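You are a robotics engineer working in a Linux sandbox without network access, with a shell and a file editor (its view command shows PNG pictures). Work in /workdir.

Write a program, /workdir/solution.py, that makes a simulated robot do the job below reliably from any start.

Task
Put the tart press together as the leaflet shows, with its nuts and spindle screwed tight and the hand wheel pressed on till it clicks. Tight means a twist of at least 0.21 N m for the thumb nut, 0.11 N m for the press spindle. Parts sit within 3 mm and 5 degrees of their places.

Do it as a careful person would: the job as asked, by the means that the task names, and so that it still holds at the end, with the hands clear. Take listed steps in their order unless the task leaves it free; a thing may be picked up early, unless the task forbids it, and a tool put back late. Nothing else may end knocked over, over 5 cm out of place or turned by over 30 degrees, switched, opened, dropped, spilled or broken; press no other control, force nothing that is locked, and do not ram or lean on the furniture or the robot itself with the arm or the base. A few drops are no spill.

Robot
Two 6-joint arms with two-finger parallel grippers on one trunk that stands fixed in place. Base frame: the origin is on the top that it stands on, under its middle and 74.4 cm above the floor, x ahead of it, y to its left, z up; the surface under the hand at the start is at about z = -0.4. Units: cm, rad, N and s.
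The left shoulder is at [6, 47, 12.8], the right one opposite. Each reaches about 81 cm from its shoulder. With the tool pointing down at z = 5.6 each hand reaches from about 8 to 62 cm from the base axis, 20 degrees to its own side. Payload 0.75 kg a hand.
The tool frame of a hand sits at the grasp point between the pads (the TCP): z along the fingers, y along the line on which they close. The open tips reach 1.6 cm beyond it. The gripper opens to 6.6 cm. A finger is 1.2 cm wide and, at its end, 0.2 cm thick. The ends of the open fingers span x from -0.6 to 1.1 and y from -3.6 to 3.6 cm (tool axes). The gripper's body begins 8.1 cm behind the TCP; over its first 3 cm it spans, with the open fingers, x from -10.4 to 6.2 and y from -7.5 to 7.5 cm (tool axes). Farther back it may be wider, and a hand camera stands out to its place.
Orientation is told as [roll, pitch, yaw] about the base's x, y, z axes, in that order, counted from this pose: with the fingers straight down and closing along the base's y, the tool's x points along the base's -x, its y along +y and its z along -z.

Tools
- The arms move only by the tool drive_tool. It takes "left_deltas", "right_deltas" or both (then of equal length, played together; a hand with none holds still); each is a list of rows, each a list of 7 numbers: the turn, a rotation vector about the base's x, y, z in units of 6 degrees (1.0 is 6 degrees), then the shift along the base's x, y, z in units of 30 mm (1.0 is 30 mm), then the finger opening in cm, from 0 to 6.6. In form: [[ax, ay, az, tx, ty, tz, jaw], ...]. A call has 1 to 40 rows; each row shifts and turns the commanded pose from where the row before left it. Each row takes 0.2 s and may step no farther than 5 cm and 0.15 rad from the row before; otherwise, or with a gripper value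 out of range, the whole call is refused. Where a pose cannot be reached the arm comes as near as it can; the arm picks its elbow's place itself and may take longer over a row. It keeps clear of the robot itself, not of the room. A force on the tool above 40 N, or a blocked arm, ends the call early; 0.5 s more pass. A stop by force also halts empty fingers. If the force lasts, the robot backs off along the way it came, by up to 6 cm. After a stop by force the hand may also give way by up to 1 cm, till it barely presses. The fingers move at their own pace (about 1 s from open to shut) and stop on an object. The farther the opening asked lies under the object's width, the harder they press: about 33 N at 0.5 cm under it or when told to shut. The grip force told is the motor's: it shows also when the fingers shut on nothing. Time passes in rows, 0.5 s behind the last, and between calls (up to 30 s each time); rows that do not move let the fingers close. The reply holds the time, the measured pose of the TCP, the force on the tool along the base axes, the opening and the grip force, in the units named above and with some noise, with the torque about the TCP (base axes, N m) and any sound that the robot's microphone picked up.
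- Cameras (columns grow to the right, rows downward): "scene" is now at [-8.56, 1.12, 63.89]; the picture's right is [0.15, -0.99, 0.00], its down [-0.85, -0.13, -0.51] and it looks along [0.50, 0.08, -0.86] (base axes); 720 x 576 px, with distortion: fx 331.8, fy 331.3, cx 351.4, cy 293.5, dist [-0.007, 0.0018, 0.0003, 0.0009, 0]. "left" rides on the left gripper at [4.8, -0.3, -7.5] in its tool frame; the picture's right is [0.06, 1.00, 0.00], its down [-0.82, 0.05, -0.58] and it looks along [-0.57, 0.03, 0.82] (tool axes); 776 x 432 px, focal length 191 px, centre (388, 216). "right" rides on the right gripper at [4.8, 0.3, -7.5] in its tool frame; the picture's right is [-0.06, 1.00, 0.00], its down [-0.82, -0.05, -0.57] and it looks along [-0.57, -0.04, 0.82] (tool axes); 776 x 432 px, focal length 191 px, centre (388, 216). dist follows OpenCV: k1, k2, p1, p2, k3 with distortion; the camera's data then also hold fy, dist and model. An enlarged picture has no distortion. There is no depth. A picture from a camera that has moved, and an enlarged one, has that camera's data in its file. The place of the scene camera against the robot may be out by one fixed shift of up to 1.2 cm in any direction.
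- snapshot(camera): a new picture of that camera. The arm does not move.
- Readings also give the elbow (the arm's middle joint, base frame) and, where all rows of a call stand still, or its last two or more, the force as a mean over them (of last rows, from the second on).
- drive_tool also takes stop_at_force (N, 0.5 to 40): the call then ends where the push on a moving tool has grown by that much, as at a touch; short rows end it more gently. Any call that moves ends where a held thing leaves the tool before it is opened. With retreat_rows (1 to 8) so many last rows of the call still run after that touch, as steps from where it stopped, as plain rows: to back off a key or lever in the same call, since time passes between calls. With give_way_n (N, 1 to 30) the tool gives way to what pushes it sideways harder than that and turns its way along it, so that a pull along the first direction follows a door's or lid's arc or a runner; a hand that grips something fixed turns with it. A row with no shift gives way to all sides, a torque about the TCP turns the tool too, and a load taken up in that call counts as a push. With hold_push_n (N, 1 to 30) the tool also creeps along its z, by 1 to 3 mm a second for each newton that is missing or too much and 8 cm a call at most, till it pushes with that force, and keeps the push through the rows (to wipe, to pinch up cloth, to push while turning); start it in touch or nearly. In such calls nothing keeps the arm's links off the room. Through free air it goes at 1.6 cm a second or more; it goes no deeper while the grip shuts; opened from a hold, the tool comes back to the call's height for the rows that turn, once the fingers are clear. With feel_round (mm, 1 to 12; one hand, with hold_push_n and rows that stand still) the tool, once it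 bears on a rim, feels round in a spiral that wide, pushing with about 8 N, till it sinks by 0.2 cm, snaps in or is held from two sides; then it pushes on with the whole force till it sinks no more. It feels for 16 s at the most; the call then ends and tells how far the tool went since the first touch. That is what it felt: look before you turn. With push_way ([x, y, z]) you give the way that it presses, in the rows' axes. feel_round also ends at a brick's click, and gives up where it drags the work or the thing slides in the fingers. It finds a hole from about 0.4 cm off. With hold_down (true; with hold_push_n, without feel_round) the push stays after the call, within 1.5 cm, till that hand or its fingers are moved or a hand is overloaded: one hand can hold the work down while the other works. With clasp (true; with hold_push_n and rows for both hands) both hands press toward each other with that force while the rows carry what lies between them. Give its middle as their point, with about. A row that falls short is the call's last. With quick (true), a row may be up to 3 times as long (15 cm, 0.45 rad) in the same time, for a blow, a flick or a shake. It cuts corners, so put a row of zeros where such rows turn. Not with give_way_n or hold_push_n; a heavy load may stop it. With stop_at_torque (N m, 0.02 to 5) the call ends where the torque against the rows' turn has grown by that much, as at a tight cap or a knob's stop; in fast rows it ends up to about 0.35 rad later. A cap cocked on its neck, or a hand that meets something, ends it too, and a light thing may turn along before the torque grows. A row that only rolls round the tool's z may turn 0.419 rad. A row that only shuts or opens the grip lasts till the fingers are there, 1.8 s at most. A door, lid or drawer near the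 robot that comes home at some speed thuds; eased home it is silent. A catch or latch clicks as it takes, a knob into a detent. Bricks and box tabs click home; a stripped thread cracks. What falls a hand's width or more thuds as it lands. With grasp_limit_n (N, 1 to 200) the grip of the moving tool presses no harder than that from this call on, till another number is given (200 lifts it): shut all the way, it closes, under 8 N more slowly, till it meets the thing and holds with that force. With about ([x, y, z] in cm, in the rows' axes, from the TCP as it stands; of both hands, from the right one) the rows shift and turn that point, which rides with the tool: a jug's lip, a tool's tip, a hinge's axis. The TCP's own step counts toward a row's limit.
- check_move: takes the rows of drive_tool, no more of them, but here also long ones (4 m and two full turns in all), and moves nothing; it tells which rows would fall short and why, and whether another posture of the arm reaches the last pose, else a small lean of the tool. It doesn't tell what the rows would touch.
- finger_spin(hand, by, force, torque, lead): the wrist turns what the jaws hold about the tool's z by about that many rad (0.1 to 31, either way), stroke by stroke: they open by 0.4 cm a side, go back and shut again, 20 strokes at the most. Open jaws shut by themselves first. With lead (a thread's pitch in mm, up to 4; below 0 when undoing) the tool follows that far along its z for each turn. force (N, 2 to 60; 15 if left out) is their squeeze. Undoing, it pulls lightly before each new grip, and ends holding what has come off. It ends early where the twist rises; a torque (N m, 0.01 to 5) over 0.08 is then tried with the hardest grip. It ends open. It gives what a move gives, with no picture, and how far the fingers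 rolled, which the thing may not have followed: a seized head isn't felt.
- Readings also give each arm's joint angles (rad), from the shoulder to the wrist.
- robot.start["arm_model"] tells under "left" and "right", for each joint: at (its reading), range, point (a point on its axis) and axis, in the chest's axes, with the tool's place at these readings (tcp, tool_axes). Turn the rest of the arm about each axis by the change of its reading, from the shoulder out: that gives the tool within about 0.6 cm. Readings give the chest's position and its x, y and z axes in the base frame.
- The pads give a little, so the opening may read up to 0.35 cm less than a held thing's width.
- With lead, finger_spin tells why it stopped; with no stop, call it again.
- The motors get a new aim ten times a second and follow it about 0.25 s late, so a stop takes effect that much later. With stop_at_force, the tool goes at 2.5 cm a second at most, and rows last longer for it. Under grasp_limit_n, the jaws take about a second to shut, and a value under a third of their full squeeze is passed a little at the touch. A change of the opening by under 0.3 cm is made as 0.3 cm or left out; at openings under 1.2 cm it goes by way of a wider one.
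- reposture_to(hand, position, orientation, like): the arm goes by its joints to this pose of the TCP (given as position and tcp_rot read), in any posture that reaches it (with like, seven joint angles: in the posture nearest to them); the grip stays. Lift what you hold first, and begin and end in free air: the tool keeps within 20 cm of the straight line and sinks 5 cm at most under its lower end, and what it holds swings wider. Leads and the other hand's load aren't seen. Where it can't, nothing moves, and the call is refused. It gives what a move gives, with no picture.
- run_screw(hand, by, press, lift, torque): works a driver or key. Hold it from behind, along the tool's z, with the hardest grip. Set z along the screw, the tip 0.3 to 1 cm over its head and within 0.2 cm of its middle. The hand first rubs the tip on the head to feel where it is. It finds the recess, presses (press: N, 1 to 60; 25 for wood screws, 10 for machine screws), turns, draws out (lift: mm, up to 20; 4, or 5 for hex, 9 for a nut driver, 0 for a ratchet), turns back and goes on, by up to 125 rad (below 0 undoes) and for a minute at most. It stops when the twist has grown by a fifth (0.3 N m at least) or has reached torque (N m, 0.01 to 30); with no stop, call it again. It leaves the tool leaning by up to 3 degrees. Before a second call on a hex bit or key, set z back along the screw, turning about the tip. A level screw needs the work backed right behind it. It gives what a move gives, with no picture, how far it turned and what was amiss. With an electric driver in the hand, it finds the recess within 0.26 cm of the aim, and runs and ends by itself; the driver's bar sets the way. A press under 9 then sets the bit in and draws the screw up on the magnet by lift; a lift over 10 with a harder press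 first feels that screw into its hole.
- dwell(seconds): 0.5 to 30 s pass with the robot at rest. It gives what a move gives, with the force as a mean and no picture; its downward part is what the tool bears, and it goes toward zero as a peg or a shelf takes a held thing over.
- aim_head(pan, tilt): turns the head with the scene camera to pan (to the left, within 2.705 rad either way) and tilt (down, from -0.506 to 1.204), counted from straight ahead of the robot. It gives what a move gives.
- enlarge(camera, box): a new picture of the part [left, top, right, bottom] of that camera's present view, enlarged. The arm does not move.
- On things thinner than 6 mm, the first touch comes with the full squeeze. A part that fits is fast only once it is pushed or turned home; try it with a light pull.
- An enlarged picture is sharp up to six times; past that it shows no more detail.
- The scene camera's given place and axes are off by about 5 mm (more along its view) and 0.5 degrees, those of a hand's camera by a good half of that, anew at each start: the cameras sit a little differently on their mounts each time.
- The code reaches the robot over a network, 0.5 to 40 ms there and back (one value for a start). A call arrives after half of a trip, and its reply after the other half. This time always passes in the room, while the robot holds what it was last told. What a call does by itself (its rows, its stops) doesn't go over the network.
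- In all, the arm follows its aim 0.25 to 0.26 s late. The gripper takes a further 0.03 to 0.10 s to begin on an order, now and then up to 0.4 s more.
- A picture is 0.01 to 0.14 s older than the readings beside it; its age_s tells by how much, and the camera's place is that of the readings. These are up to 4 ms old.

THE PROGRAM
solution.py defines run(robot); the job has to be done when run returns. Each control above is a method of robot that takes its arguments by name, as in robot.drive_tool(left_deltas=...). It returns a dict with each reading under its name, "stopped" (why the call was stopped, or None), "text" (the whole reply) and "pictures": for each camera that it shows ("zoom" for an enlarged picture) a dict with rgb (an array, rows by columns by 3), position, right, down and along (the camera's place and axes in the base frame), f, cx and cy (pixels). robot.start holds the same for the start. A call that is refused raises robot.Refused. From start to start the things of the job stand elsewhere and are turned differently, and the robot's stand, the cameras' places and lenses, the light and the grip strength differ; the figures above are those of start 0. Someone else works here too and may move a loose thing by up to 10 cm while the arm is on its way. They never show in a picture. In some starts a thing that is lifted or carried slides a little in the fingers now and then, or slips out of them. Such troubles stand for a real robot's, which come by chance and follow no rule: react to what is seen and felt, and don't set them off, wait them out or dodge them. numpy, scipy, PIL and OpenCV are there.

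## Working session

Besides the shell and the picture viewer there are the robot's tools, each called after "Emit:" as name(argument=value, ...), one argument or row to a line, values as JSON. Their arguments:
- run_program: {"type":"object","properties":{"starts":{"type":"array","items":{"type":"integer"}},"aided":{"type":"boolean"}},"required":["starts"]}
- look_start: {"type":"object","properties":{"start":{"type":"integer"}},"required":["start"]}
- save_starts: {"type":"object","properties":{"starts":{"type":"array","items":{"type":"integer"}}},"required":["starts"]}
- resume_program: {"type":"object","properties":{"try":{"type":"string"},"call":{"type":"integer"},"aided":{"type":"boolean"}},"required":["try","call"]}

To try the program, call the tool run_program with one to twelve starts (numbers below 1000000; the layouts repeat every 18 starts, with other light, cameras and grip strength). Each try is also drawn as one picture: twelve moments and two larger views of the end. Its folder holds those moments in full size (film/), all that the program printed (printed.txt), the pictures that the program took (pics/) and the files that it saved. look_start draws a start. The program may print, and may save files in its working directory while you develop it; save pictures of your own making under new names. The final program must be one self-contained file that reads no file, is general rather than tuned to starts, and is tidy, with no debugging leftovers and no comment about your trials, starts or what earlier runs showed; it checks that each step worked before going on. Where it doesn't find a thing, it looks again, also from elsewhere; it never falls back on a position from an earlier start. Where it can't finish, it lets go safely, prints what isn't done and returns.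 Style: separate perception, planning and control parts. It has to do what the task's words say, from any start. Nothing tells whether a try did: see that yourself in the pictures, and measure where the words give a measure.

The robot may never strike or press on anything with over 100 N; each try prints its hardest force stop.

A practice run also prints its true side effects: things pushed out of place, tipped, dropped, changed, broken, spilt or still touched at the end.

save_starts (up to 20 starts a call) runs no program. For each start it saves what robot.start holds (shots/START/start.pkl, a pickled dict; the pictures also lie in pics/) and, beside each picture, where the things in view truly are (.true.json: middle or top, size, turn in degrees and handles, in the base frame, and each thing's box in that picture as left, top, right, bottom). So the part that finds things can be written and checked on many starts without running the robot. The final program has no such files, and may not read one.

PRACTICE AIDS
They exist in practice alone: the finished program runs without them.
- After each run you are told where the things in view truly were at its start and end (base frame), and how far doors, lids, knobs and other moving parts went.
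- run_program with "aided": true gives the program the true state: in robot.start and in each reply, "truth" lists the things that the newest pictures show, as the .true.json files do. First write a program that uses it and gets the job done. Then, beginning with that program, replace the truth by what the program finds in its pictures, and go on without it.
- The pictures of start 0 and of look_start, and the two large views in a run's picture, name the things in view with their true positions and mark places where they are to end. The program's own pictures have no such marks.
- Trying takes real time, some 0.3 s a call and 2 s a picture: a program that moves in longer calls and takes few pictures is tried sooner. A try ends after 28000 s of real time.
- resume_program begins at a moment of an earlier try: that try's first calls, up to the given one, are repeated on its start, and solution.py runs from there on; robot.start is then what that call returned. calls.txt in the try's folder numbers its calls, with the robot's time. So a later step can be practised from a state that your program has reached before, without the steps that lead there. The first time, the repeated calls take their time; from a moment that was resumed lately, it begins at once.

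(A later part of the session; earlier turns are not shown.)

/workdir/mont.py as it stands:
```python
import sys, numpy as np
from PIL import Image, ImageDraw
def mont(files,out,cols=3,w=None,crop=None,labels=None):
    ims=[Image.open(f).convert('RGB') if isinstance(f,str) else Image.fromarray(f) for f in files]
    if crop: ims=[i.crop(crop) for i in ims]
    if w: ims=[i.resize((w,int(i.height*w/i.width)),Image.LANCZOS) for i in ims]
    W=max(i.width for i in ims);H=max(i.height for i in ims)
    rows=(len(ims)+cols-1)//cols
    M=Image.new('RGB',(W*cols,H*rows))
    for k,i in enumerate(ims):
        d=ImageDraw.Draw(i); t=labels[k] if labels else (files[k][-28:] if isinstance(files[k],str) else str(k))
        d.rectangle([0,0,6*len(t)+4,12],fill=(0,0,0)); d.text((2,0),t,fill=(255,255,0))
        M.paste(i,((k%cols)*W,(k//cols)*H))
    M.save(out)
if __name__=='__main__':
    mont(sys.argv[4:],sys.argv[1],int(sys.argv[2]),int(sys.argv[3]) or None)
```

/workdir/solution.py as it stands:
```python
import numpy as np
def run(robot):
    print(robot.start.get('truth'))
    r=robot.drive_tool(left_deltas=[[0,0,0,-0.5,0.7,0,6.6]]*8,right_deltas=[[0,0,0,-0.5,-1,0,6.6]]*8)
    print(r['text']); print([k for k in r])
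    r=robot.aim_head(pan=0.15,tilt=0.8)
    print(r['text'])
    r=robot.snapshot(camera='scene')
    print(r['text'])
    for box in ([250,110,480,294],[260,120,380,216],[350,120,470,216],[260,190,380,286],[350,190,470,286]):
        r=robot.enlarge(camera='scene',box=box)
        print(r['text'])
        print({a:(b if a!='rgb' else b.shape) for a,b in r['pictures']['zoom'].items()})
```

View /workdir/pics/m1.png

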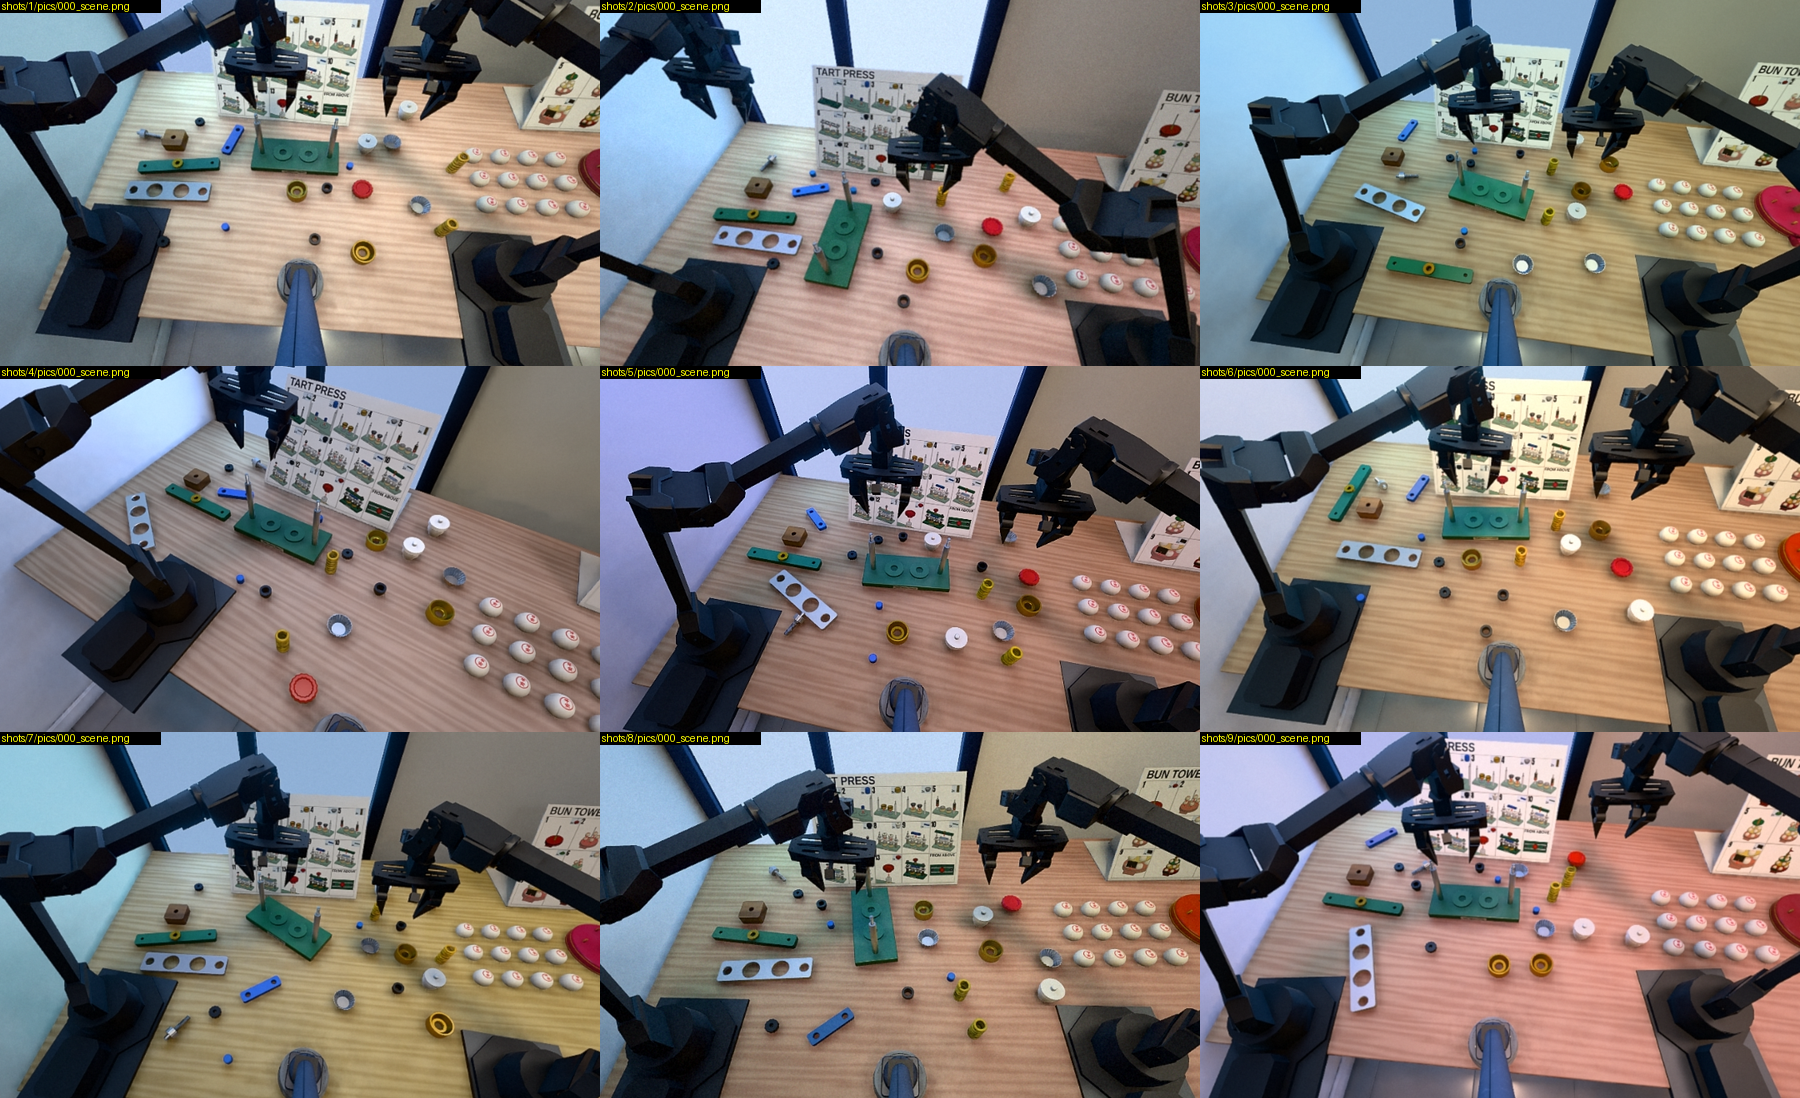

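```bash
mkdir -p /workdir/dev && cd /workdir && cat > dev/base0.py <<'EOF'
import numpy as np, pickle, time, json
from scipy.spatial.transform import Rotation as Rot
R0=np.diag([-1.,1,-1])
class Bot:
    def __init__(s,robot):
        s.r=robot; s.last=robot.start; s.log=[]; s.jaw={'left':robot.start['left_grip_width'],'right':robot.start['right_grip_width']}
        s.cmd={h:s.pose(h) for h in ('left','right')}; s.n=0
    def call(s,name,**k):
        t=time.time(); r=getattr(s.r,name)(**k); s.n+=1
        if 'left_position' in r: s.last=r
        d={a:b for a,b in r.items() if a!='pictures'}; d['n']=s.n; d['name']=name; d['real']=time.time()-t
        d['args']={a:b for a,b in k.items() if 'deltas' not in a}
        d['state']={a:b for a,b in s.last.items() if a not in('pictures','truth','text')}
        d['cams']={c:{a:b for a,b in p.items() if a!='rgb'} for c,p in r.get('pictures',{}).items()}
        s.log.append(d); return r
    def save(s): pickle.dump(s.log,open('log.pkl','wb'))
    def pose(s,h):
        return np.array(s.last[h+'_position'],float), Rot.from_euler('xyz',s.last[h+'_tcp_rot']).as_matrix()@R0
    def rows(s,h,p,R,jaw,step=3.,ang=.13,n=None):
        p0,Rc=s.cmd[h]; dp=np.array(p,float)-p0; w=Rot.from_matrix(R@Rc.T).as_rotvec()
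        n=n or max(1,int(np.ceil(max(np.linalg.norm(dp)/step,np.linalg.norm(w)/ang))))
        return [[*(w/n/np.radians(6)),*(dp/n/3),jaw]]*n
    def go(s,h,p=None,R=None,jaw=None,step=3.,hold=0,**k):
        if p is None:p=s.cmd[h][0]
        if R is None:R=s.cmd[h][1]
        if jaw is not None: s.jaw[h]=jaw
        rows=s.rows(h,p,R,s.jaw[h],step)+[[0,0,0,0,0,0,s.jaw[h]]]*hold
        rows=[[float(x) for x in r] for r in rows]
        for i in range(0,len(rows),40): r=s.call('drive_tool',**{h+'_deltas':rows[i:i+40]},**k)
        s.cmd[h]=(np.array(p,float),R)
        if r['stopped']: print('STOPPED',r['stopped']); s.cmd[h]=s.pose(h)
        return r
def down(yaw=0,pitch=0,roll=0):
    return Rot.from_euler('xyz',[roll,pitch,yaw]).as_matrix()@R0
def proj(c,P):
    d=np.array(P,float)-c['position']; z=d@c['along']
    return np.stack([c['cx']+c['f']*(d@c['right'])/z,c['cy']+c['f']*(d@c['down'])/z],-1)
def zbox(cam,u,v,z=6):
    W,H=(720,576) if cam=='scene' else (776,432)
    w,h=W/z,H/z; l=min(max(u-w/2,0),W-w); t=min(max(v-h/2,0),H-h)
    return [int(round(l)),int(round(t)),int(round(l+w)),int(round(t+h))]
EOF
cat > dev/e1.py <<'EOF'
def run(robot):
    b=Bot(robot)
    b.go('left',[18,45,30],down()); b.go('right',[16,-40,28],down())
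    r=b.call('snapshot',camera='scene')
    for u,v in [(200,215),(330,240),(490,280),(330,315),(430,225),(240,330),(166,295)]:
        r=b.call('enlarge',camera='scene',box=zbox('scene',u,v))
        print(b.n,[(t['name'],t['centre'],t['size'],t['yaw'],t['tilt'],t['foot_top_z'],{k:t[k] for k in t if k not in('name','centre','size','yaw','tilt','foot_top_z','box')}) for t in r['truth']])
    b.go('right',[22,-5,12],down(0.6))
    b.call('snapshot',camera='right')
    b.call('enlarge',camera='scene',box=zbox('scene',420,260,3))
    b.go('right',jaw=0,hold=6)
    b.call('snapshot',camera='right')
    b.call('enlarge',camera='scene',box=zbox('scene',420,260,3))
    r=b.go('right',[22,-5,12],down(1.57),jaw=3,hold=3)
    print(r['text'])
    b.call('snapshot',camera='right')
    b.call('enlarge',camera='scene',box=zbox('scene',420,260,3))
    r=b.call('check_move',right_deltas=[[0,0,0,10,0,0,3],[0,0,0,10,0,0,3]])
    print(r)
    print([(d['name'],round(d['real'],2)) for d in b.log])
    b.save()
EOF
cat dev/base0.py dev/e1.py > solution.py
```

```text
(no output)
```

Emit:
run_program(
  starts=[0],
  aided=true,
)

```text
start 0: the program ran to its end; ended at 15 s after 20 calls; force stops 0; side effects: none; picture: runs/003_start0/film.png
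truly, at the start (base frame, cm): tart press base middle [39.3, 13.4, 7.9], turned -93.0 degrees; centring peg middle [48.9, 22.4, 0.4], turned 146.0 degrees; cup die middle [25.4, -15.6, 0.9], turned 173.0 degrees; fluted tart tin middle [47.6, -21.2, 0.6], turned -179.0 degrees; pillar spring middle [50.8, -14.0, 3.1], turned 16.0 degrees; guide bush middle [20.6, 16.3, 0.7], turned 64.0 degrees; shell punch middle [34.9, -15.5, 2.3], turned -53.0 degrees; centring peg middle [41.4, -6.4, 0.4], turned -138.0 degrees; cup die middle [25.7, 6.0, 0.9], turned 112.0 degrees; fluted tart tin middle [49.2, -1.5, 0.6], turned 118.0 degrees; pillar spring middle [27.5, -22.5, 3.1], turned 85.0 degrees; guide bush middle [17.6, 7.3, 0.7], turned 20.0 degrees; shell punch middle [9.9, -28.0, 2.3], turned 97.0 degrees; punch plate middle [16.9, 26.2, 0.2], turned 160.0 degrees; pressure bar middle [47.8, 37.3, 0.2], turned 132.0 degrees; press bridge middle [38.1, 40.4, 0.8], turned -89.0 degrees
truly, at the end (base frame, cm): tart press base middle [39.3, 13.4, 7.9], turned -93.0 degrees; centring peg middle [48.9, 22.4, 0.4], turned 146.0 degrees; cup die middle [25.4, -15.6, 0.9], turned 173.0 degrees; fluted tart tin middle [47.6, -21.2, 0.6], turned -179.0 degrees; pillar spring middle [50.8, -14.0, 3.1], turned 16.0 degrees; guide bush middle [20.6, 16.3, 0.7], turned 64.0 degrees; shell punch middle [34.9, -15.5, 2.3], turned -53.0 degrees; centring peg middle [41.4, -6.4, 0.4], turned -138.0 degrees; cup die middle [25.7, 6.0, 0.9], turned 112.0 degrees; fluted tart tin middle [49.2, -1.5, 0.6], turned 118.0 degrees; pillar spring middle [27.5, -22.5, 3.1], turned 85.0 degrees; guide bush middle [17.6, 7.3, 0.7], turned 20.0 degrees; shell punch middle [9.9, -28.0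, 2.3], turned 97.0 degrees; punch plate middle [16.9, 26.2, 0.2], turned 160.0 degrees; pressure bar middle [47.8, 37.3, 0.2], turned 132.0 degrees; press bridge middle [38.1, 40.4, 0.8], turned -89.0 degrees
tre': [39.3, 13.4, 7.9], 'size': [25.0, 11.0, 16.7], 'yaw': -93.0, 'tilt': 0, 'foot_top_z': [-0.4, 16.3]}, {'name': 'centring peg', 'centre': [48.9, 22.4, 0.4], 'size': [1.9, 1.9, 1.8], 'yaw': 146.0, 'tilt': 0, 'foot_top_z': [-0.4, 1.3]}, {'name': 'cup die', 'centre': [25.4, -15.6, 0.9], 'size': [5.6, 5.6, 2.6], 'yaw': 173.0, 'tilt': 0, 'foot_top_z': [-0.4, 2.2]}, {'name': 'fluted tart tin', 'centre': [47.6, -21.2, 0.6], 'size': [5.5, 5.5, 2.1], 'yaw': -179.0, 'tilt': 0, 'foot_top_z': [-0.4, 1.7]}, {'name': 'pillar spring', 'centre': [50.8, -14.0, 3.1], 'size': [2.9, 2.8, 7.0], 'yaw': 16.0, 'tilt': 0, 'foot_top_z': [-0.4, 6.6]}, {'name': 'guide bush', 'centre': [20.6, 16.3, 0.7], 'size': [2.9, 2.9, 2.2], 'yaw': 64.0, 'tilt': 0, 'foot_top_z': [-0.4, 1.8]}, {'name': 'shell punch', 'centre': [34.9, -15.5, 2.3], 'size': [5.2, 5.2, 5.5], 'yaw': -53.0, 'tilt': 0, 'foot_top_z': [-0.4, 5.1]}, {'name': 'centring peg', 'centre': [41.4, -6.4, 0.4], 'size': [1.9, 1.9, 1.8], 'yaw': -138.0, 'tilt': 0, 'foot_top_z': [-0.4, 1.3]}, {'name': 'cup die', 'centre': [25.7, 6.0, 0.9], 'size': [5.6, 5.6, 2.6], 'yaw': 112.0, 'tilt': 0, 'foot_top_z': [-0.4, 2.2]}, {'name': 'fluted tart tin', 'centre': [49.2, -1.5, 0.6], 'size': [5.5, 5.5, 2.1], 'yaw': 118.0, 'tilt': 0, 'foot_top_z': [-0.4, 1.7]}, {'name': 'pillar spring', 'centre': [27.5, -22.5, 3.1], 'size': [2.9, 2.8, 7.0], 'yaw': 85.0, 'tilt': 0, 'foot_top_z': [-0.4, 6.6]}, {'name': 'guide bush', 'centre': [17.6, 7.3, 0.7], 'size': [2.9, 2.9, 2.2], 'yaw': 20.0, 'tilt': 0, 'foot_top_z': [-0.4, 1.8]}, {'name': 'shell punch', 'centre': [9.9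, -28.0, 2.3], 'size': [5.2, 5.2, 5.5], 'yaw': 97.0, 'tilt': 0, 'foot_top_z': [-0.4, 5.1]}, {'name': 'punch plate', 'centre': [16.9, 26.2, 0.2], 'size': [23.2, 5.6, 1.2], 'yaw': 160.0, 'tilt': 0, 'foot_top_z': [-0.4, 0.8]}, {'name': 'pressure bar', 'centre': [47.8, 37.3, 0.2], 'size': [11.0, 2.8, 1.2], 'yaw': 132.0, 'tilt': 0, 'foot_top_z': [-0.4, 0.8]}, {'name': 'press bridge', 'centre': [38.1, 40.4, 0.8], 'size': [23.2, 3.6, 2.4], 'yaw': -89.0, 'tilt': 0, 'foot_top_z': [-0.4, 2.0]}], 'pictures': {}}
[('drive_tool', 1.35), ('drive_tool', 1.53), ('snapshot', 1.07), ('enlarge', 0.57), ('enlarge', 0.66), ('enlarge', 0.59), ('enlarge', 0.57), ('enlarge', 0.56), ('enlarge', 0.53), ('enlarge', 0.57), ('drive_tool', 1.71), ('snapshot', 0.58), ('enlarge', 0.65), ('drive_tool', 1.32), ('snapshot', 0.77), ('enlarge', 0.58), ('drive_tool', 1.57), ('snapshot', 0.53), ('enlarge', 0.6), ('check_move', 0.12)]
```

```bash
cd /workdir && ls runs/003_start0 runs/003_start0/pics | grep -v json | tr '\n' ' '; cut -c1-900 runs/003_start0/printed.txt | head -32; python3 mont.py pics/m.png 2 0 runs/003_start0/pics/00{4,5,6,7}_zoom.png
```

```text
runs/003_start0: calls.txt film film.png log.pkl pics printed.txt solution.py  runs/003_start0/pics: 000_left.png 000_right.png 000_scene.png 004_scene.png 005_zoom.png 006_zoom.png 007_zoom.png 008_zoom.png 009_zoom.png 010_zoom.png 011_zoom.png 013_right.png 014_zoom.png 017_right.png 018_zoom.png 020_right.png 021_zoom.png 4 [('tart press base', [39.3, 13.4, 7.9], [25.0, 11.0, 16.7], -93.0, 0, [-0.4, 16.3], {}), ('centring peg', [48.9, 22.4, 0.4], [1.9, 1.9, 1.8], 146.0, 0, [-0.4, 1.3], {}), ('cup die', [25.4, -15.6, 0.9], [5.6, 5.6, 2.6], 173.0, 0, [-0.4, 2.2], {}), ('fluted tart tin', [47.6, -21.2, 0.6], [5.5, 5.5, 2.1], -179.0, 0, [-0.4, 1.7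], {}), ('pillar spring', [50.8, -14.0, 3.1], [2.9, 2.8, 7.0], 16.0, 0, [-0.4, 6.6], {}), ('guide bush', [20.6, 16.3, 0.7], [2.9, 2.9, 2.2], 64.0, 0, [-0.4, 1.8], {}), ('shell punch', [34.9, -15.5, 2.3], [5.2, 5.2, 5.5], -53.0, 0, [-0.4, 5.1], {}), ('centring peg', [41.4, -6.4, 0.4], [1.9, 1.9, 1.8], -138.0, 0, [-0.4, 1.3], {}), ('cup die', [25.7, 6.0, 0.9], [5.6, 5.6, 2.6], 112.0, 0, [-0.4, 2.2], {}), ('fluted tart tin', [49.2, -1.5, 0.6], [5.5, 5.5, 2.1], 118.0, 0, [-0.4, 1.7], {}), ('pillar spring', [27.5, -22.5, 3.1], [2.9, 2.8, 7.0], 85.0, 0, [-0.4, 6.6], {}), (
5 [('tart press base', [39.3, 13.4, 7.9], [25.0, 11.0, 16.7], -93.0, 0, [-0.4, 16.3], {}), ('centring peg', [48.9, 22.4, 0.4], [1.9, 1.9, 1.8], 146.0, 0, [-0.4, 1.3], {}), ('cup die', [25.4, -15.6, 0.9], [5.6, 5.6, 2.6], 173.0, 0, [-0.4, 2.2], {}), ('fluted tart tin', [47.6, -21.2, 0.6], [5.5, 5.5, 2.1], -179.0, 0, [-0.4, 1.7], {}), ('pillar spring', [50.8, -14.0, 3.1], [2.9, 2.8, 7.0], 16.0, 0, [-0.4, 6.6], {}), ('guide bush', [20.6, 16.3, 0.7], [2.9, 2.9, 2.2], 64.0, 0, [-0.4, 1.8], {}), ('shell punch', [34.9, -15.5, 2.3], [5.2, 5.2, 5.5], -53.0, 0, [-0.4, 5.1], {}), ('centring peg', [41.4, -6.4, 0.4], [1.9, 1.9, 1.8], -138.0, 0, [-0.4, 1.3], {}), ('cup die', [25.7, 6.0, 0.9], [5.6, 5.6, 2.6], 112.0, 0, [-0.4, 2.2], {}), ('fluted tart tin', [49.2, -1.5, 0.6], [5.5, 5.5, 2.1], 118.0, 0, [-0.4, 1.7], {}), ('pillar spring', [27.5, -22.5, 3.1], [2.9, 2.8, 7.0], 85.0, 0, [-0.4, 6.6], {}), (
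6 [('tart press base', [39.3, 13.4, 7.9], [25.0, 11.0, 16.7], -93.0, 0, [-0.4, 16.3], {}), ('centring peg', [48.9, 22.4, 0.4], [1.9, 1.9, 1.8], 146.0, 0, [-0.4, 1.3], {}), ('cup die', [25.4, -15.6, 0.9], [5.6, 5.6, 2.6], 173.0, 0, [-0.4, 2.2], {}), ('fluted tart tin', [47.6, -21.2, 0.6], [5.5, 5.5, 2.1], -179.0, 0, [-0.4, 1.7], {}), ('pillar spring', [50.8, -14.0, 3.1], [2.9, 2.8, 7.0], 16.0, 0, [-0.4, 6.6], {}), ('guide bush', [20.6, 16.3, 0.7], [2.9, 2.9, 2.2], 64.0, 0, [-0.4, 1.8], {}), ('shell punch', [34.9, -15.5, 2.3], [5.2, 5.2, 5.5], -53.0, 0, [-0.4, 5.1], {}), ('centring peg', [41.4, -6.4, 0.4], [1.9, 1.9, 1.8], -138.0, 0, [-0.4, 1.3], {}), ('cup die', [25.7, 6.0, 0.9], [5.6, 5.6, 2.6], 112.0, 0, [-0.4, 2.2], {}), ('fluted tart tin', [49.2, -1.5, 0.6], [5.5, 5.5, 2.1], 118.0, 0, [-0.4, 1.7], {}), ('pillar spring', [27.5, -22.5, 3.1], [2.9, 2.8, 7.0], 85.0, 0, [-0.4, 6.6], {}), (
7 [('tart press base', [39.3, 13.4, 7.9], [25.0, 11.0, 16.7], -93.0, 0, [-0.4, 16.3], {}), ('centring peg', [48.9, 22.4, 0.4], [1.9, 1.9, 1.8], 146.0, 0, [-0.4, 1.3], {}), ('cup die', [25.4, -15.6, 0.9], [5.6, 5.6, 2.6], 173.0, 0, [-0.4, 2.2], {}), ('fluted tart tin', [47.6, -21.2, 0.6], [5.5, 5.5, 2.1], -179.0, 0, [-0.4, 1.7], {}), ('pillar spring', [50.8, -14.0, 3.1], [2.9, 2.8, 7.0], 16.0, 0, [-0.4, 6.6], {}), ('guide bush', [20.6, 16.3, 0.7], [2.9, 2.9, 2.2], 64.0, 0, [-0.4, 1.8], {}), ('shell punch', [34.9, -15.5, 2.3], [5.2, 5.2, 5.5], -53.0, 0, [-0.4, 5.1], {}), ('centring peg', [41.4, -6.4, 0.4], [1.9, 1.9, 1.8], -138.0, 0, [-0.4, 1.3], {}), ('cup die', [25.7, 6.0, 0.9], [5.6, 5.6, 2.6], 112.0, 0, [-0.4, 2.2], {}), ('fluted tart tin', [49.2, -1.5, 0.6], [5.5, 5.5, 2.1], 118.0, 0, [-0.4, 1.7], {}), ('pillar spring', [27.5, -22.5, 3.1], [2.9, 2.8, 7.0], 85.0, 0, [-0.4, 6.6], {}), (
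8 [('tart press base', [39.3, 13.4, 7.9], [25.0, 11.0, 16.7], -93.0, 0, [-0.4, 16.3], {}), ('centring peg', [48.9, 22.4, 0.4], [1.9, 1.9, 1.8], 146.0, 0, [-0.4, 1.3], {}), ('cup die', [25.4, -15.6, 0.9], [5.6, 5.6, 2.6], 173.0, 0, [-0.4, 2.2], {}), ('fluted tart tin', [47.6, -21.2, 0.6], [5.5, 5.5, 2.1], -179.0, 0, [-0.4, 1.7], {}), ('pillar spring', [50.8, -14.0, 3.1], [2.9, 2.8, 7.0], 16.0, 0, [-0.4, 6.6], {}), ('guide bush', [20.6, 16.3, 0.7], [2.9, 2.9, 2.2], 64.0, 0, [-0.4, 1.8], {}), ('shell punch', [34.9, -15.5, 2.3], [5.2, 5.2, 5.5], -53.0, 0, [-0.4, 5.1], {}), ('centring peg', [41.4, -6.4, 0.4], [1.9, 1.9, 1.8], -138.0, 0, [-0.4, 1.3], {}), ('cup die', [25.7, 6.0, 0.9], [5.6, 5.6, 2.6], 112.0, 0, [-0.4, 2.2], {}), ('fluted tart tin', [49.2, -1.5, 0.6], [5.5, 5.5, 2.1], 118.0, 0, [-0.4, 1.7], {}), ('pillar spring', [27.5, -22.5, 3.1], [2.9, 2.8, 7.0], 85.0, 0, [-0.4, 6.6], {}), (
9 [('tart press base', [39.3, 13.4, 7.9], [25.0, 11.0, 16.7], -93.0, 0, [-0.4, 16.3], {}), ('centring peg', [48.9, 22.4, 0.4], [1.9, 1.9, 1.8], 146.0, 0, [-0.4, 1.3], {}), ('cup die', [25.4, -15.6, 0.9], [5.6, 5.6, 2.6], 173.0, 0, [-0.4, 2.2], {}), ('fluted tart tin', [47.6, -21.2, 0.6], [5.5, 5.5, 2.1], -179.0, 0, [-0.4, 1.7], {}), ('pillar spring', [50.8, -14.0, 3.1], [2.9, 2.8, 7.0], 16.0, 0, [-0.4, 6.6], {}), ('guide bush', [20.6, 16.3, 0.7], [2.9, 2.9, 2.2], 64.0, 0, [-0.4, 1.8], {}), ('shell punch', [34.9, -15.5, 2.3], [5.2, 5.2, 5.5], -53.0, 0, [-0.4, 5.1], {}), ('centring peg', [41.4, -6.4, 0.4], [1.9, 1.9, 1.8], -138.0, 0, [-0.4, 1.3], {}), ('cup die', [25.7, 6.0, 0.9], [5.6, 5.6, 2.6], 112.0, 0, [-0.4, 2.2], {}), ('fluted tart tin', [49.2, -1.5, 0.6], [5.5, 5.5, 2.1], 118.0, 0, [-0.4, 1.7], {}), ('pillar spring', [27.5, -22.5, 3.1], [2.9, 2.8, 7.0], 85.0, 0, [-0.4, 6.6], {}), (
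10 [('tart press base', [39.3, 13.4, 7.9], [25.0, 11.0, 16.7], -93.0, 0, [-0.4, 16.3], {}), ('centring peg', [48.9, 22.4, 0.4], [1.9, 1.9, 1.8], 146.0, 0, [-0.4, 1.3], {}), ('cup die', [25.4, -15.6, 0.9], [5.6, 5.6, 2.6], 173.0, 0, [-0.4, 2.2], {}), ('fluted tart tin', [47.6, -21.2, 0.6], [5.5, 5.5, 2.1], -179.0, 0, [-0.4, 1.7], {}), ('pillar spring', [50.8, -14.0, 3.1], [2.9, 2.8, 7.0], 16.0, 0, [-0.4, 6.6], {}), ('guide bush', [20.6, 16.3, 0.7], [2.9, 2.9, 2.2], 64.0, 0, [-0.4, 1.8], {}), ('shell punch', [34.9, -15.5, 2.3], [5.2, 5.2, 5.5], -53.0, 0, [-0.4, 5.1], {}), ('centring peg', [41.4, -6.4, 0.4], [1.9, 1.9, 1.8], -138.0, 0, [-0.4, 1.3], {}), ('cup die', [25.7, 6.0, 0.9], [5.6, 5.6, 2.6], 112.0, 0, [-0.4, 2.2], {}), ('fluted tart tin', [49.2, -1.5, 0.6], [5.5, 5.5, 2.1], 118.0, 0, [-0.4, 1.7], {}), ('pillar spring', [27.5, -22.5, 3.1], [2.9, 2.8, 7.0], 85.0, 0, [-0.4, 6.6], {}), 
time_s: 14.9
left_position: [18.15, 44.99, 30.48]
left_tcp_rot: [-0.01, -0.004, 0.002]
left_ft_force: [5.7, -1.6, 6.5]
left_mean force: [5.56, -2.09, 6.63]
left_wrist_torque: [0.05, -0.09, 0.03]
left_grip_width: 6.6
left_grip_force: 0.0
left_joint angles: [0.147, -0.73, 0.0, 1.915, 0.012, 1.953, 0.152]
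left_elbow: [-9.37, 49.29, 39.1]
right_position: [21.75, -5.44, 12.35]
right_tcp_rot: [0.021, 0.002, 1.562]
right_ft_force: [-1.6, -3.7, 1.2]
right_mean force: [-2.2, -4.07, 1.37]
right_wrist_torque: [-0.29, 0.07, -0.07]
right_grip_width: 3.0
right_grip_force: 0.0
right_joint angles: [1.201, 0.333, 0.0, 1.47, 0.019, 1.349, -0.367]
right_elbow: [11.58, -32.6, 39.19]
right joints allow a turn about the tool's z of: [3.316, -2.618]
chest position: [0.0, 0.01, 12.81]
chest axes: [[1.0, 0.0, 0.0], [0.0, 1.0, 0.0], [0.0, 0.0, 1.0]]
head pan, tilt: [0.15, 1.037]
{'stopped': None, 'text': 'right hand would fall short: row 1, 2 (row 1: the arm is stretched; short by 6.7 cm and 0.0 rad; no clear posture reaches the last pose from here)', 'right hand would fall short': 'row 1, 2 (row 1: the arm is stretched; short by 6.7 cm and 0.0 rad; no clear posture reaches the last pose from here)', 'truth': [{'name': 'tart press base', 'centre': [39.3, 13.4, 7.9], 'size': [25.0, 11.0, 16.7], 'yaw': -93.0, 'tilt': 0, 'foot_top_z': [-0.4, 16.3]}, {'name': 'centring peg', 'centre': [48.9, 22.4, 0.4], 'size': [1.9, 1.9, 1.8], 'yaw': 146.0, 'tilt': 0, 'foot_top_z': [-0.4, 1.3]}, {'name': 'cup die', 'centre': [25.4, -15.6, 0.9], 'size': [5.6, 5.6, 2.6], 'yaw': 173.0, 'tilt': 0, 'foot_top_z': [-0.4, 2.2]}, {'name': 'fluted tart tin', 'centre': [47.6, -21.2, 0.6], 'size': [5.5, 5.5, 2.1], 'yaw': -179.0, 'tilt': 0, 'foot_top_z': [-0.4, 1.7]}, {'name': 'pillar spring', 
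[('drive_tool', 1.35), ('drive_tool', 1.53), ('snapshot', 1.07), ('enlarge', 0.57), ('enlarge', 0.66), ('enlarge', 0.59), ('enlarge', 0.57), ('enlarge', 0.56), ('enlarge', 0.53), ('enlarge', 0.57), ('drive_tool', 1.71), ('snapshot', 0.58), ('enlarge', 0.65), ('drive_tool', 1.32), ('snapshot', 0.77), ('enlarge', 0.58), ('drive_tool', 1.57), ('snapshot', 0.53), ('enlarge', 0.6), ('check_move', 0.12)]Traceback (most recent call last):
  File "/workdir/mont.py", line 16, in <module>
    mont(sys.argv[4:],sys.argv[1],int(sys.argv[2]),int(sys.argv[3]) or None)
    ~~~~^^^^^^^^^^^^^^^^^^^^^^^^^^^^^^^^^^^^^^^^^^^^^^^^^^^^^^^^^^^^^^^^^^^^
  File "/workdir/mont.py", line 4, in mont
    ims=[Image.open(f).convert('RGB') if isinstance(f,str) else Image.fromarray(f) for f in files]
         ~~~~~~~~~~^^^
    fp = builtins.open(filename, "rb")
FileNotFoundError: [Errno 2] No such file or directory: 'runs/003_start0/pics/004_zoom.png'
```

View /workdir/pics/m.png

```text
The path /workdir/pics/m.png does not exist. Please provide a valid path.
```

```bash
cd /workdir && python3 mont.py pics/m.png 2 0 runs/003_start0/pics/00{5,6,7,8}_zoom.png;  python3 mont.py pics/m2.png 2 0 runs/003_start0/pics/{013_right,017_right,018_zoom,021_zoom}.png
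```

```text
(no output)
```

View /workdir/pics/m.png

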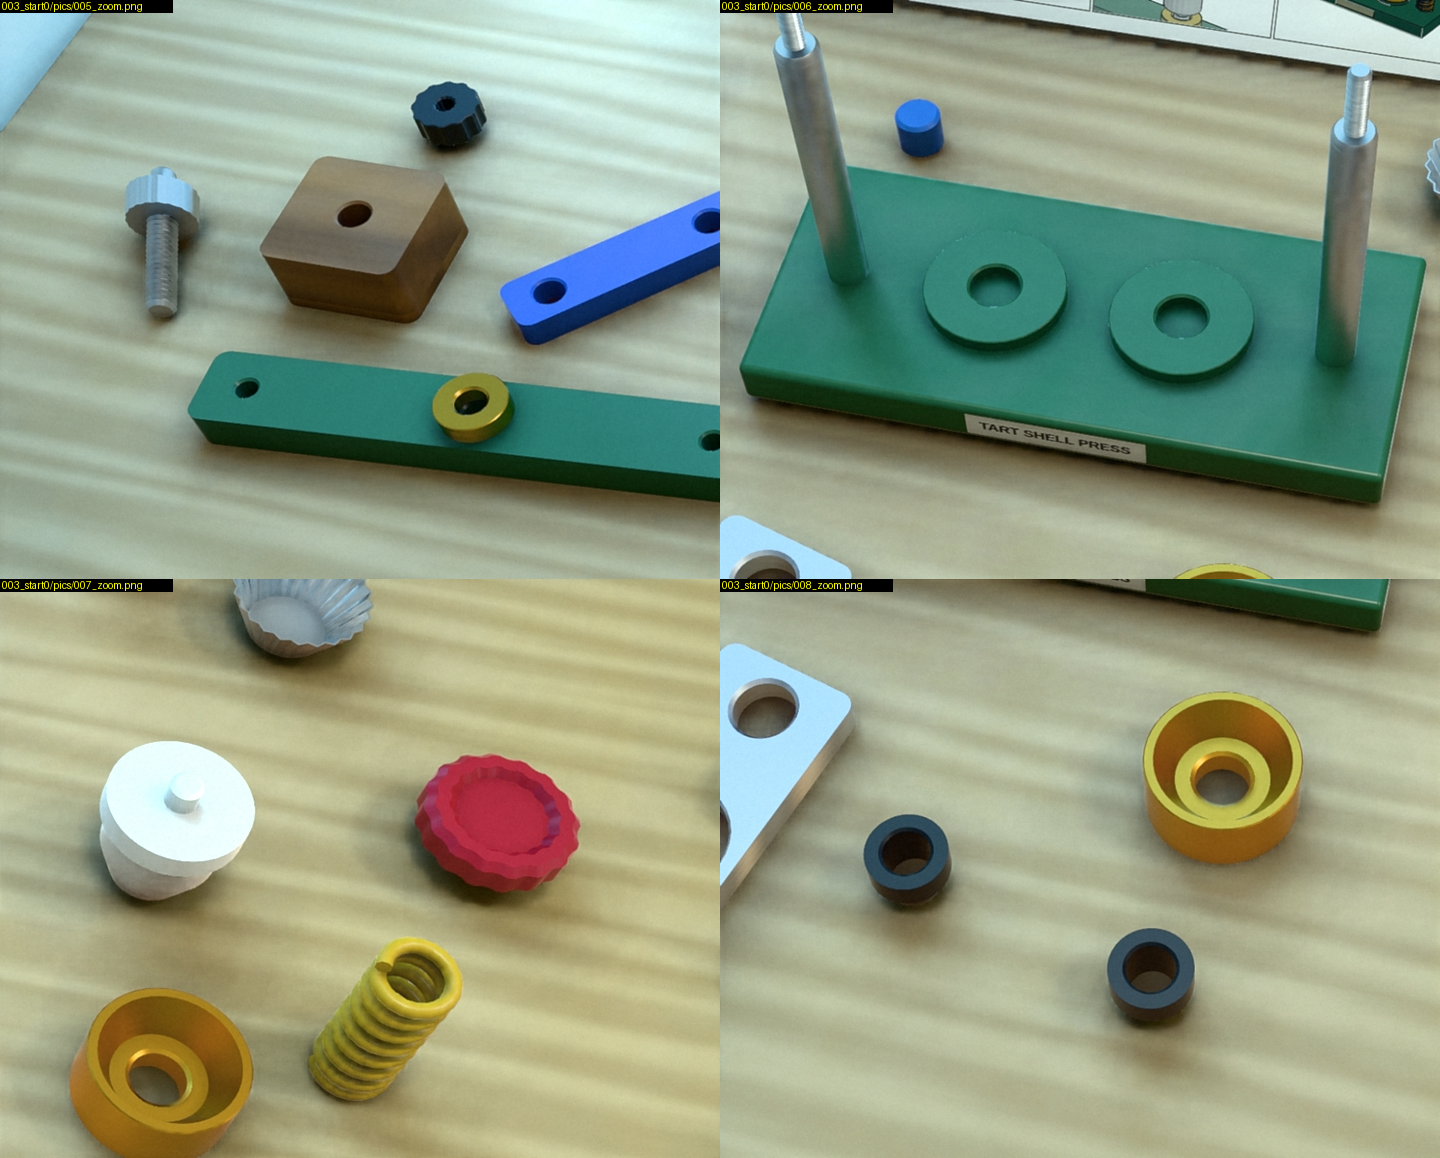

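View /workdir/pics/m2.png

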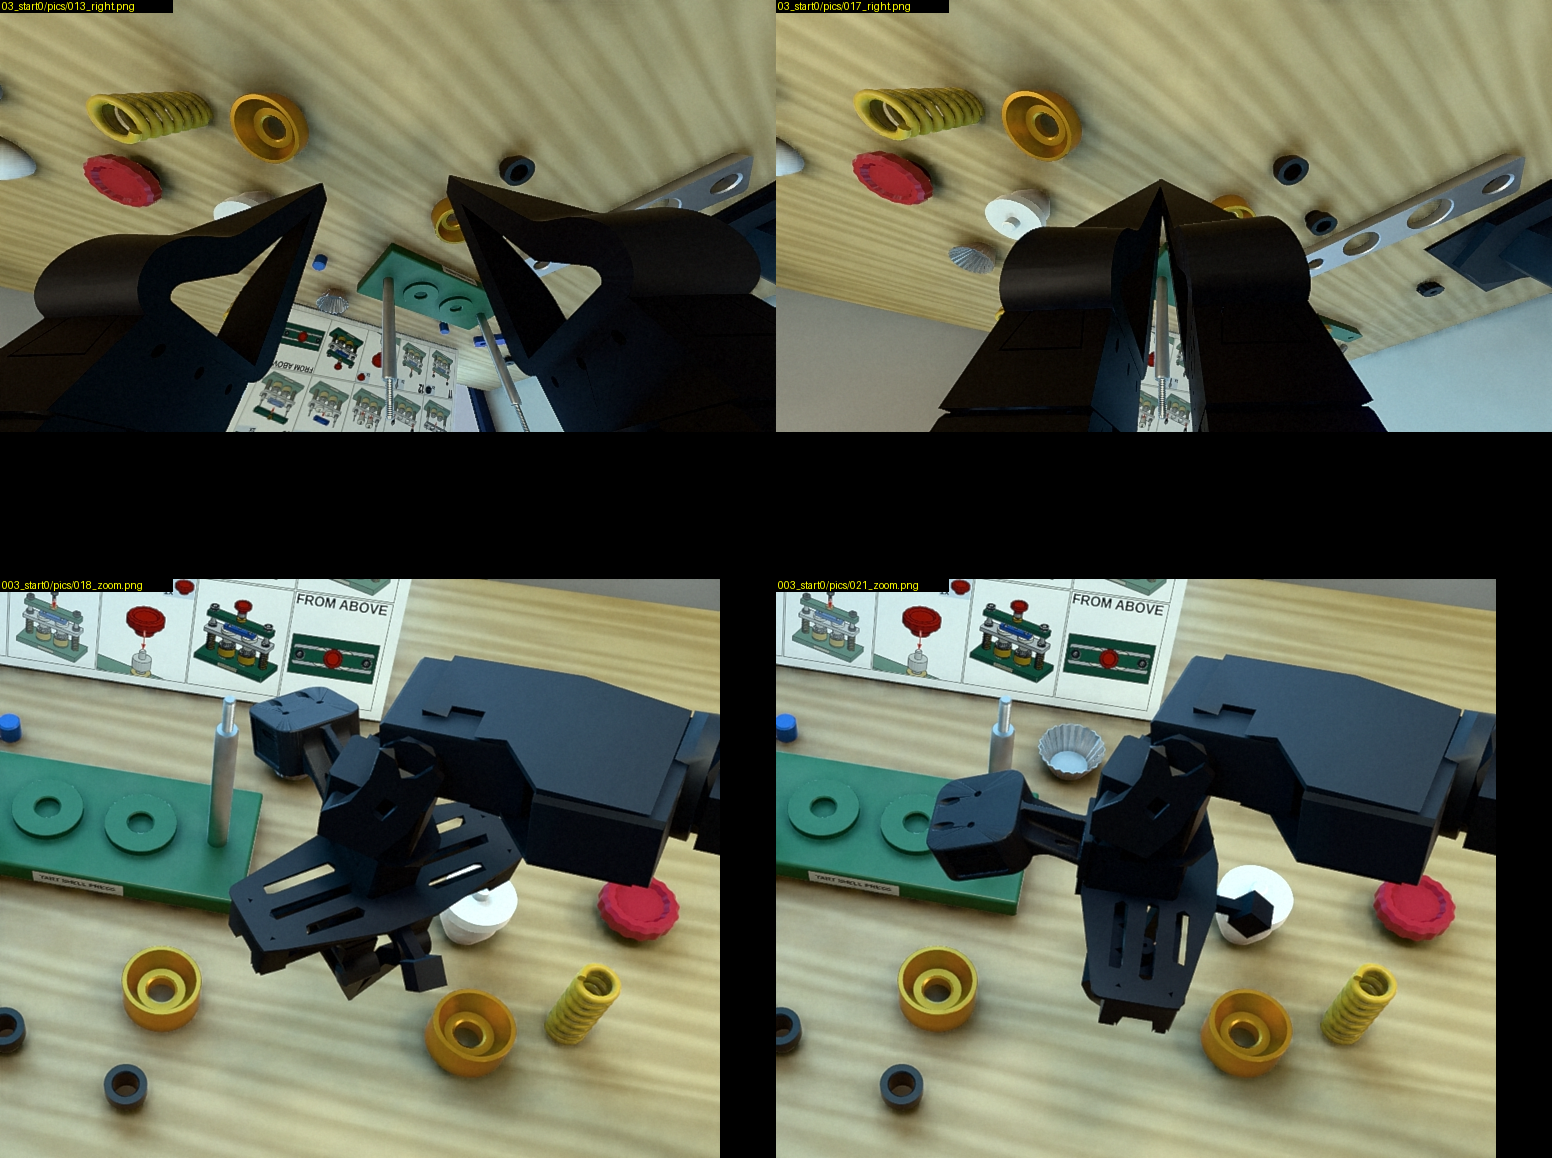

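```bash
cd /workdir && cat > dev/e2.py <<'EOF'
import os
def run(robot):
    b=Bot(robot); t0=time.time()
    print(os.getcwd(),os.cpu_count(),time.strftime('%X'))
    rng=np.random.default_rng(1)
    park={'left':[22,50,30],'right':[20,-50,30]}
    b.go('left',park['left'],down()); b.go('right',park['right'],down())
    r=b.call('snapshot',camera='scene'); c=r['pictures']['scene']
    truth=r['truth']
    for t in truth:
        P=np.array(t['centre']); 
        if 'base' in t['name']: P[2]=6
        u,v=proj(c,P)
        b.call('enlarge',camera='scene',box=zbox('scene',u,v,4.5 if t['size'][0]>20 else 6))
    for h,sg in (('right',-1),('left',1)):
        for i in range(30):
            p=np.array([rng.uniform(20,48),sg*rng.uniform(-10,32),rng.uniform(21,27)])
            if np.hypot(p[0]-6,p[1]-sg*47)>52: p[:2]=[6,sg*47]+(p[:2]-[6,sg*47])*52/np.hypot(p[0]-6,p[1]-sg*47)
            az=np.arctan2(p[1]-sg*47,p[0]-6)
            R=down(az+rng.uniform(-1.4,1.4),*(rng.uniform(-.25,.25,2)*(i%3==2)))
            b.go(h,p,R,step=4,hold=1)
            b.call('snapshot',camera=h)
        b.go(h,park[h],down(0))
    print(time.time()-t0,time.strftime('%X'))
    b.save()
EOF
cat dev/base0.py dev/e2.py > solution.py
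```

```text
(no output)
```

Emit:
run_program(
  starts=[0,1,2],
  aided=true,
)

```text
start 0: the program ran to its end; ended at 166 s after 141 calls; force stops 0; side effects: none; picture: runs/004_start0/film.png
truly, at the start (base frame, cm): tart press base middle [39.3, 13.4, 7.9], turned -93.0 degrees; centring peg middle [48.9, 22.4, 0.4], turned 146.0 degrees; cup die middle [25.4, -15.6, 0.9], turned 173.0 degrees; fluted tart tin middle [47.6, -21.2, 0.6], turned -179.0 degrees; pillar spring middle [50.8, -14.0, 3.1], turned 16.0 degrees; guide bush middle [20.6, 16.3, 0.7], turned 64.0 degrees; shell punch middle [34.9, -15.5, 2.3], turned -53.0 degrees; centring peg middle [41.4, -6.4, 0.4], turned -138.0 degrees; cup die middle [25.7, 6.0, 0.9], turned 112.0 degrees; fluted tart tin middle [49.2, -1.5, 0.6], turned 118.0 degrees; pillar spring middle [27.5, -22.5, 3.1], turned 85.0 degrees; guide bush middle [17.6, 7.3, 0.7], turned 20.0 degrees; shell punch middle [9.9, -28.0, 2.3], turned 97.0 degrees; punch plate middle [16.9, 26.2, 0.2], turned 160.0 degrees; pressure bar middle [47.8, 37.3, 0.2], turned 132.0 degrees; press bridge middle [38.1, 40.4, 0.8], turned -89.0 degrees
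truly, at the end (base frame, cm): tart press base middle [39.3, 13.4, 7.9], turned -93.0 degrees; centring peg middle [48.9, 22.4, 0.4], turned 146.0 degrees; cup die middle [25.4, -15.6, 0.9], turned 173.0 degrees; fluted tart tin middle [47.6, -21.2, 0.6], turned -179.0 degrees; pillar spring middle [50.8, -14.0, 3.1], turned 16.0 degrees; guide bush middle [20.6, 16.3, 0.7], turned 64.0 degrees; shell punch middle [34.9, -15.5, 2.3], turned -53.0 degrees; centring peg middle [41.4, -6.4, 0.4], turned -138.0 degrees; cup die middle [25.7, 6.0, 0.9], turned 112.0 degrees; fluted tart tin middle [49.2, -1.5, 0.6], turned 118.0 degrees; pillar spring middle [27.5, -22.5, 3.1], turned 85.0 degrees; guide bush middle [17.6, 7.3, 0.7], turned 20.0 degrees; shell punch middle [9.9, -28.0, 2.3], turned 97.0 degrees; punch plate middle [16.9, 26.2, 0.2], turned 160.0 degrees; pressure bar middle [47.8, 37.3, 0.2], turned 132.0 degrees; press bridge middle [38.1, 40.4, 0.8], turned -89.0 degrees
/workdir/runs/004_start0 2 00:41:26
124.47766613960266 00:43:30

start 1: the program ran to its end; ended at 166 s after 141 calls; force stops 1, the hardest at 47 N; side effects: none; picture: runs/004_start1/film.png
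truly, at the start (base frame, cm): tart press base middle [36.1, 3.9, 8.1], turned -90.0 degrees; centring peg middle [12.5, 20.2, 0.6], turned 163.0 degrees; cup die middle [24.3, 2.7, 1.0], turned 35.0 degrees; fluted tart tin middle [43.1, -24.2, 0.8], turned -92.0 degrees; pillar spring middle [35.4, -40.9, 3.2], turned 13.0 degrees; guide bush middle [25.8, -5.5, 0.8], turned -164.0 degrees; shell punch middle [40.6, -16.3, 2.5], turned 92.0 degrees; centring peg middle [34.1, -11.9, 0.6], turned -98.0 degrees; cup die middle [8.5, -14.7, 1.0], turned -36.0 degrees; fluted tart tin middle [22.5, -30.0, 0.8], turned -3.0 degrees; pillar spring middle [15.7, -34.6, 3.2], turned -153.0 degrees; guide bush middle [10.9, -2.8, 0.8], turned -75.0 degrees; shell punch middle [55.0, -29.4, 2.5], turned -62.0 degrees; punch plate middle [21.8, 38.2, 0.3], turned -87.0 degrees; pressure bar middle [41.2, 23.6, 0.3], turned 165.0 degrees; press bridge middle [30.3, 37.4, 0.9], turned -82.0 degrees
truly, at the end (base frame, cm): tart press base middle [36.1, 3.9, 8.1], turned -90.0 degrees; centring peg middle [12.5, 20.2, 0.6], turned 163.0 degrees; cup die middle [24.3, 2.7, 1.0], turned 35.0 degrees; fluted tart tin middle [43.1, -24.2, 0.8], turned -92.0 degrees; pillar spring middle [35.4, -40.9, 3.2], turned 13.0 degrees; guide bush middle [25.8, -5.5, 0.8], turned -164.0 degrees; shell punch middle [40.6, -16.3, 2.5], turned 92.0 degrees; centring peg middle [34.1, -11.9, 0.6], turned -98.0 degrees; cup die middle [8.5, -14.7, 1.0], turned -36.0 degrees; fluted tart tin middle [22.5, -30.0, 0.8], turned -3.0 degrees; pillar spring middle [15.7, -34.6, 3.2], turned -153.0 degrees; guide bush middle [10.9, -2.8, 0.8], turned -75.0 degrees; shell punch middle [55.0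, -29.4, 2.5], turned -62.0 degrees; punch plate middle [21.8, 38.2, 0.3], turned -87.0 degrees; pressure bar middle [41.2, 23.6, 0.3], turned 165.0 degrees; press bridge middle [30.3, 37.4, 0.9], turned -82.0 degrees
/workdir/runs/004_start1 2 00:41:26
STOPPED stopped in row 14 (left hand): the force on the tool passed its limit at 47 N (the readings are from after the stop); the commanded pose is now the measured one
126.46795630455017 00:43:32

start 2: the program ran to its end; ended at 167 s after 141 calls; force stops 0; side effects: none; picture: runs/004_start2/film.png
truly, at the start (base frame, cm): tart press base middle [26.0, 19.3, 8.1], turned 176.0 degrees; centring peg middle [43.4, 19.6, 0.6], turned -23.0 degrees; cup die middle [25.5, -17.9, 1.1], turned 114.0 degrees; fluted tart tin middle [31.0, -7.8, 0.8], turned -71.0 degrees; pillar spring middle [42.1, -6.7, 3.3], turned 124.0 degrees; guide bush middle [11.6, 1.3, 0.9], turned -77.0 degrees; shell punch middle [37.9, -30.3, 2.5], turned -10.0 degrees; centring peg middle [48.8, 33.9, 0.6], turned 63.0 degrees; cup die middle [19.6, -1.3, 1.1], turned 92.0 degrees; fluted tart tin middle [19.0, -31.1, 0.8], turned 35.0 degrees; pillar spring middle [49.6, -25.9, 3.3], turned -100.0 degrees; guide bush middle [23.0, 9.1, 0.9], turned -32.0 degrees; shell punch middle [38.5, 7.1, 2.5], turned 86.0 degrees; punch plate middle [23.5, 41.6, 0.4], turned -91.0 degrees; pressure bar middle [42.3, 32.6, 0.4], turned -71.0 degrees; press bridge middle [30.8, 45.4, 1.0], turned -88.0 degrees
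truly, at the end (base frame, cm): tart press base middle [26.0, 19.3, 8.1], turned 176.0 degrees; centring peg middle [43.4, 19.6, 0.6], turned -23.0 degrees; cup die middle [25.5, -17.9, 1.1], turned 114.0 degrees; fluted tart tin middle [31.0, -7.8, 0.8], turned -71.0 degrees; pillar spring middle [42.1, -6.7, 3.3], turned 124.0 degrees; guide bush middle [11.6, 1.3, 0.9], turned -77.0 degrees; shell punch middle [37.9, -30.3, 2.5], turned -10.0 degrees; centring peg middle [48.8, 33.9, 0.6], turned 63.0 degrees; cup die middle [19.6, -1.3, 1.1], turned 92.0 degrees; fluted tart tin middle [19.0, -31.1, 0.8], turned 35.0 degrees; pillar spring middle [49.6, -25.9, 3.3], turned -100.0 degrees; guide bush middle [23.0, 9.1, 0.9], turned -32.0 degrees; shell punch middle [38.5, 7.1, 2.5], turned 86.0 degrees; punch plate middle [23.5, 41.6, 0.4], turned -91.0 degrees; pressure bar middle [42.3, 32.6, 0.4], turned -71.0 degrees; press bridge middle [30.8, 45.4, 1.0], turned -88.0 degrees
/workdir/runs/004_start2 2 00:41:25
122.98963212966919 00:43:28
```

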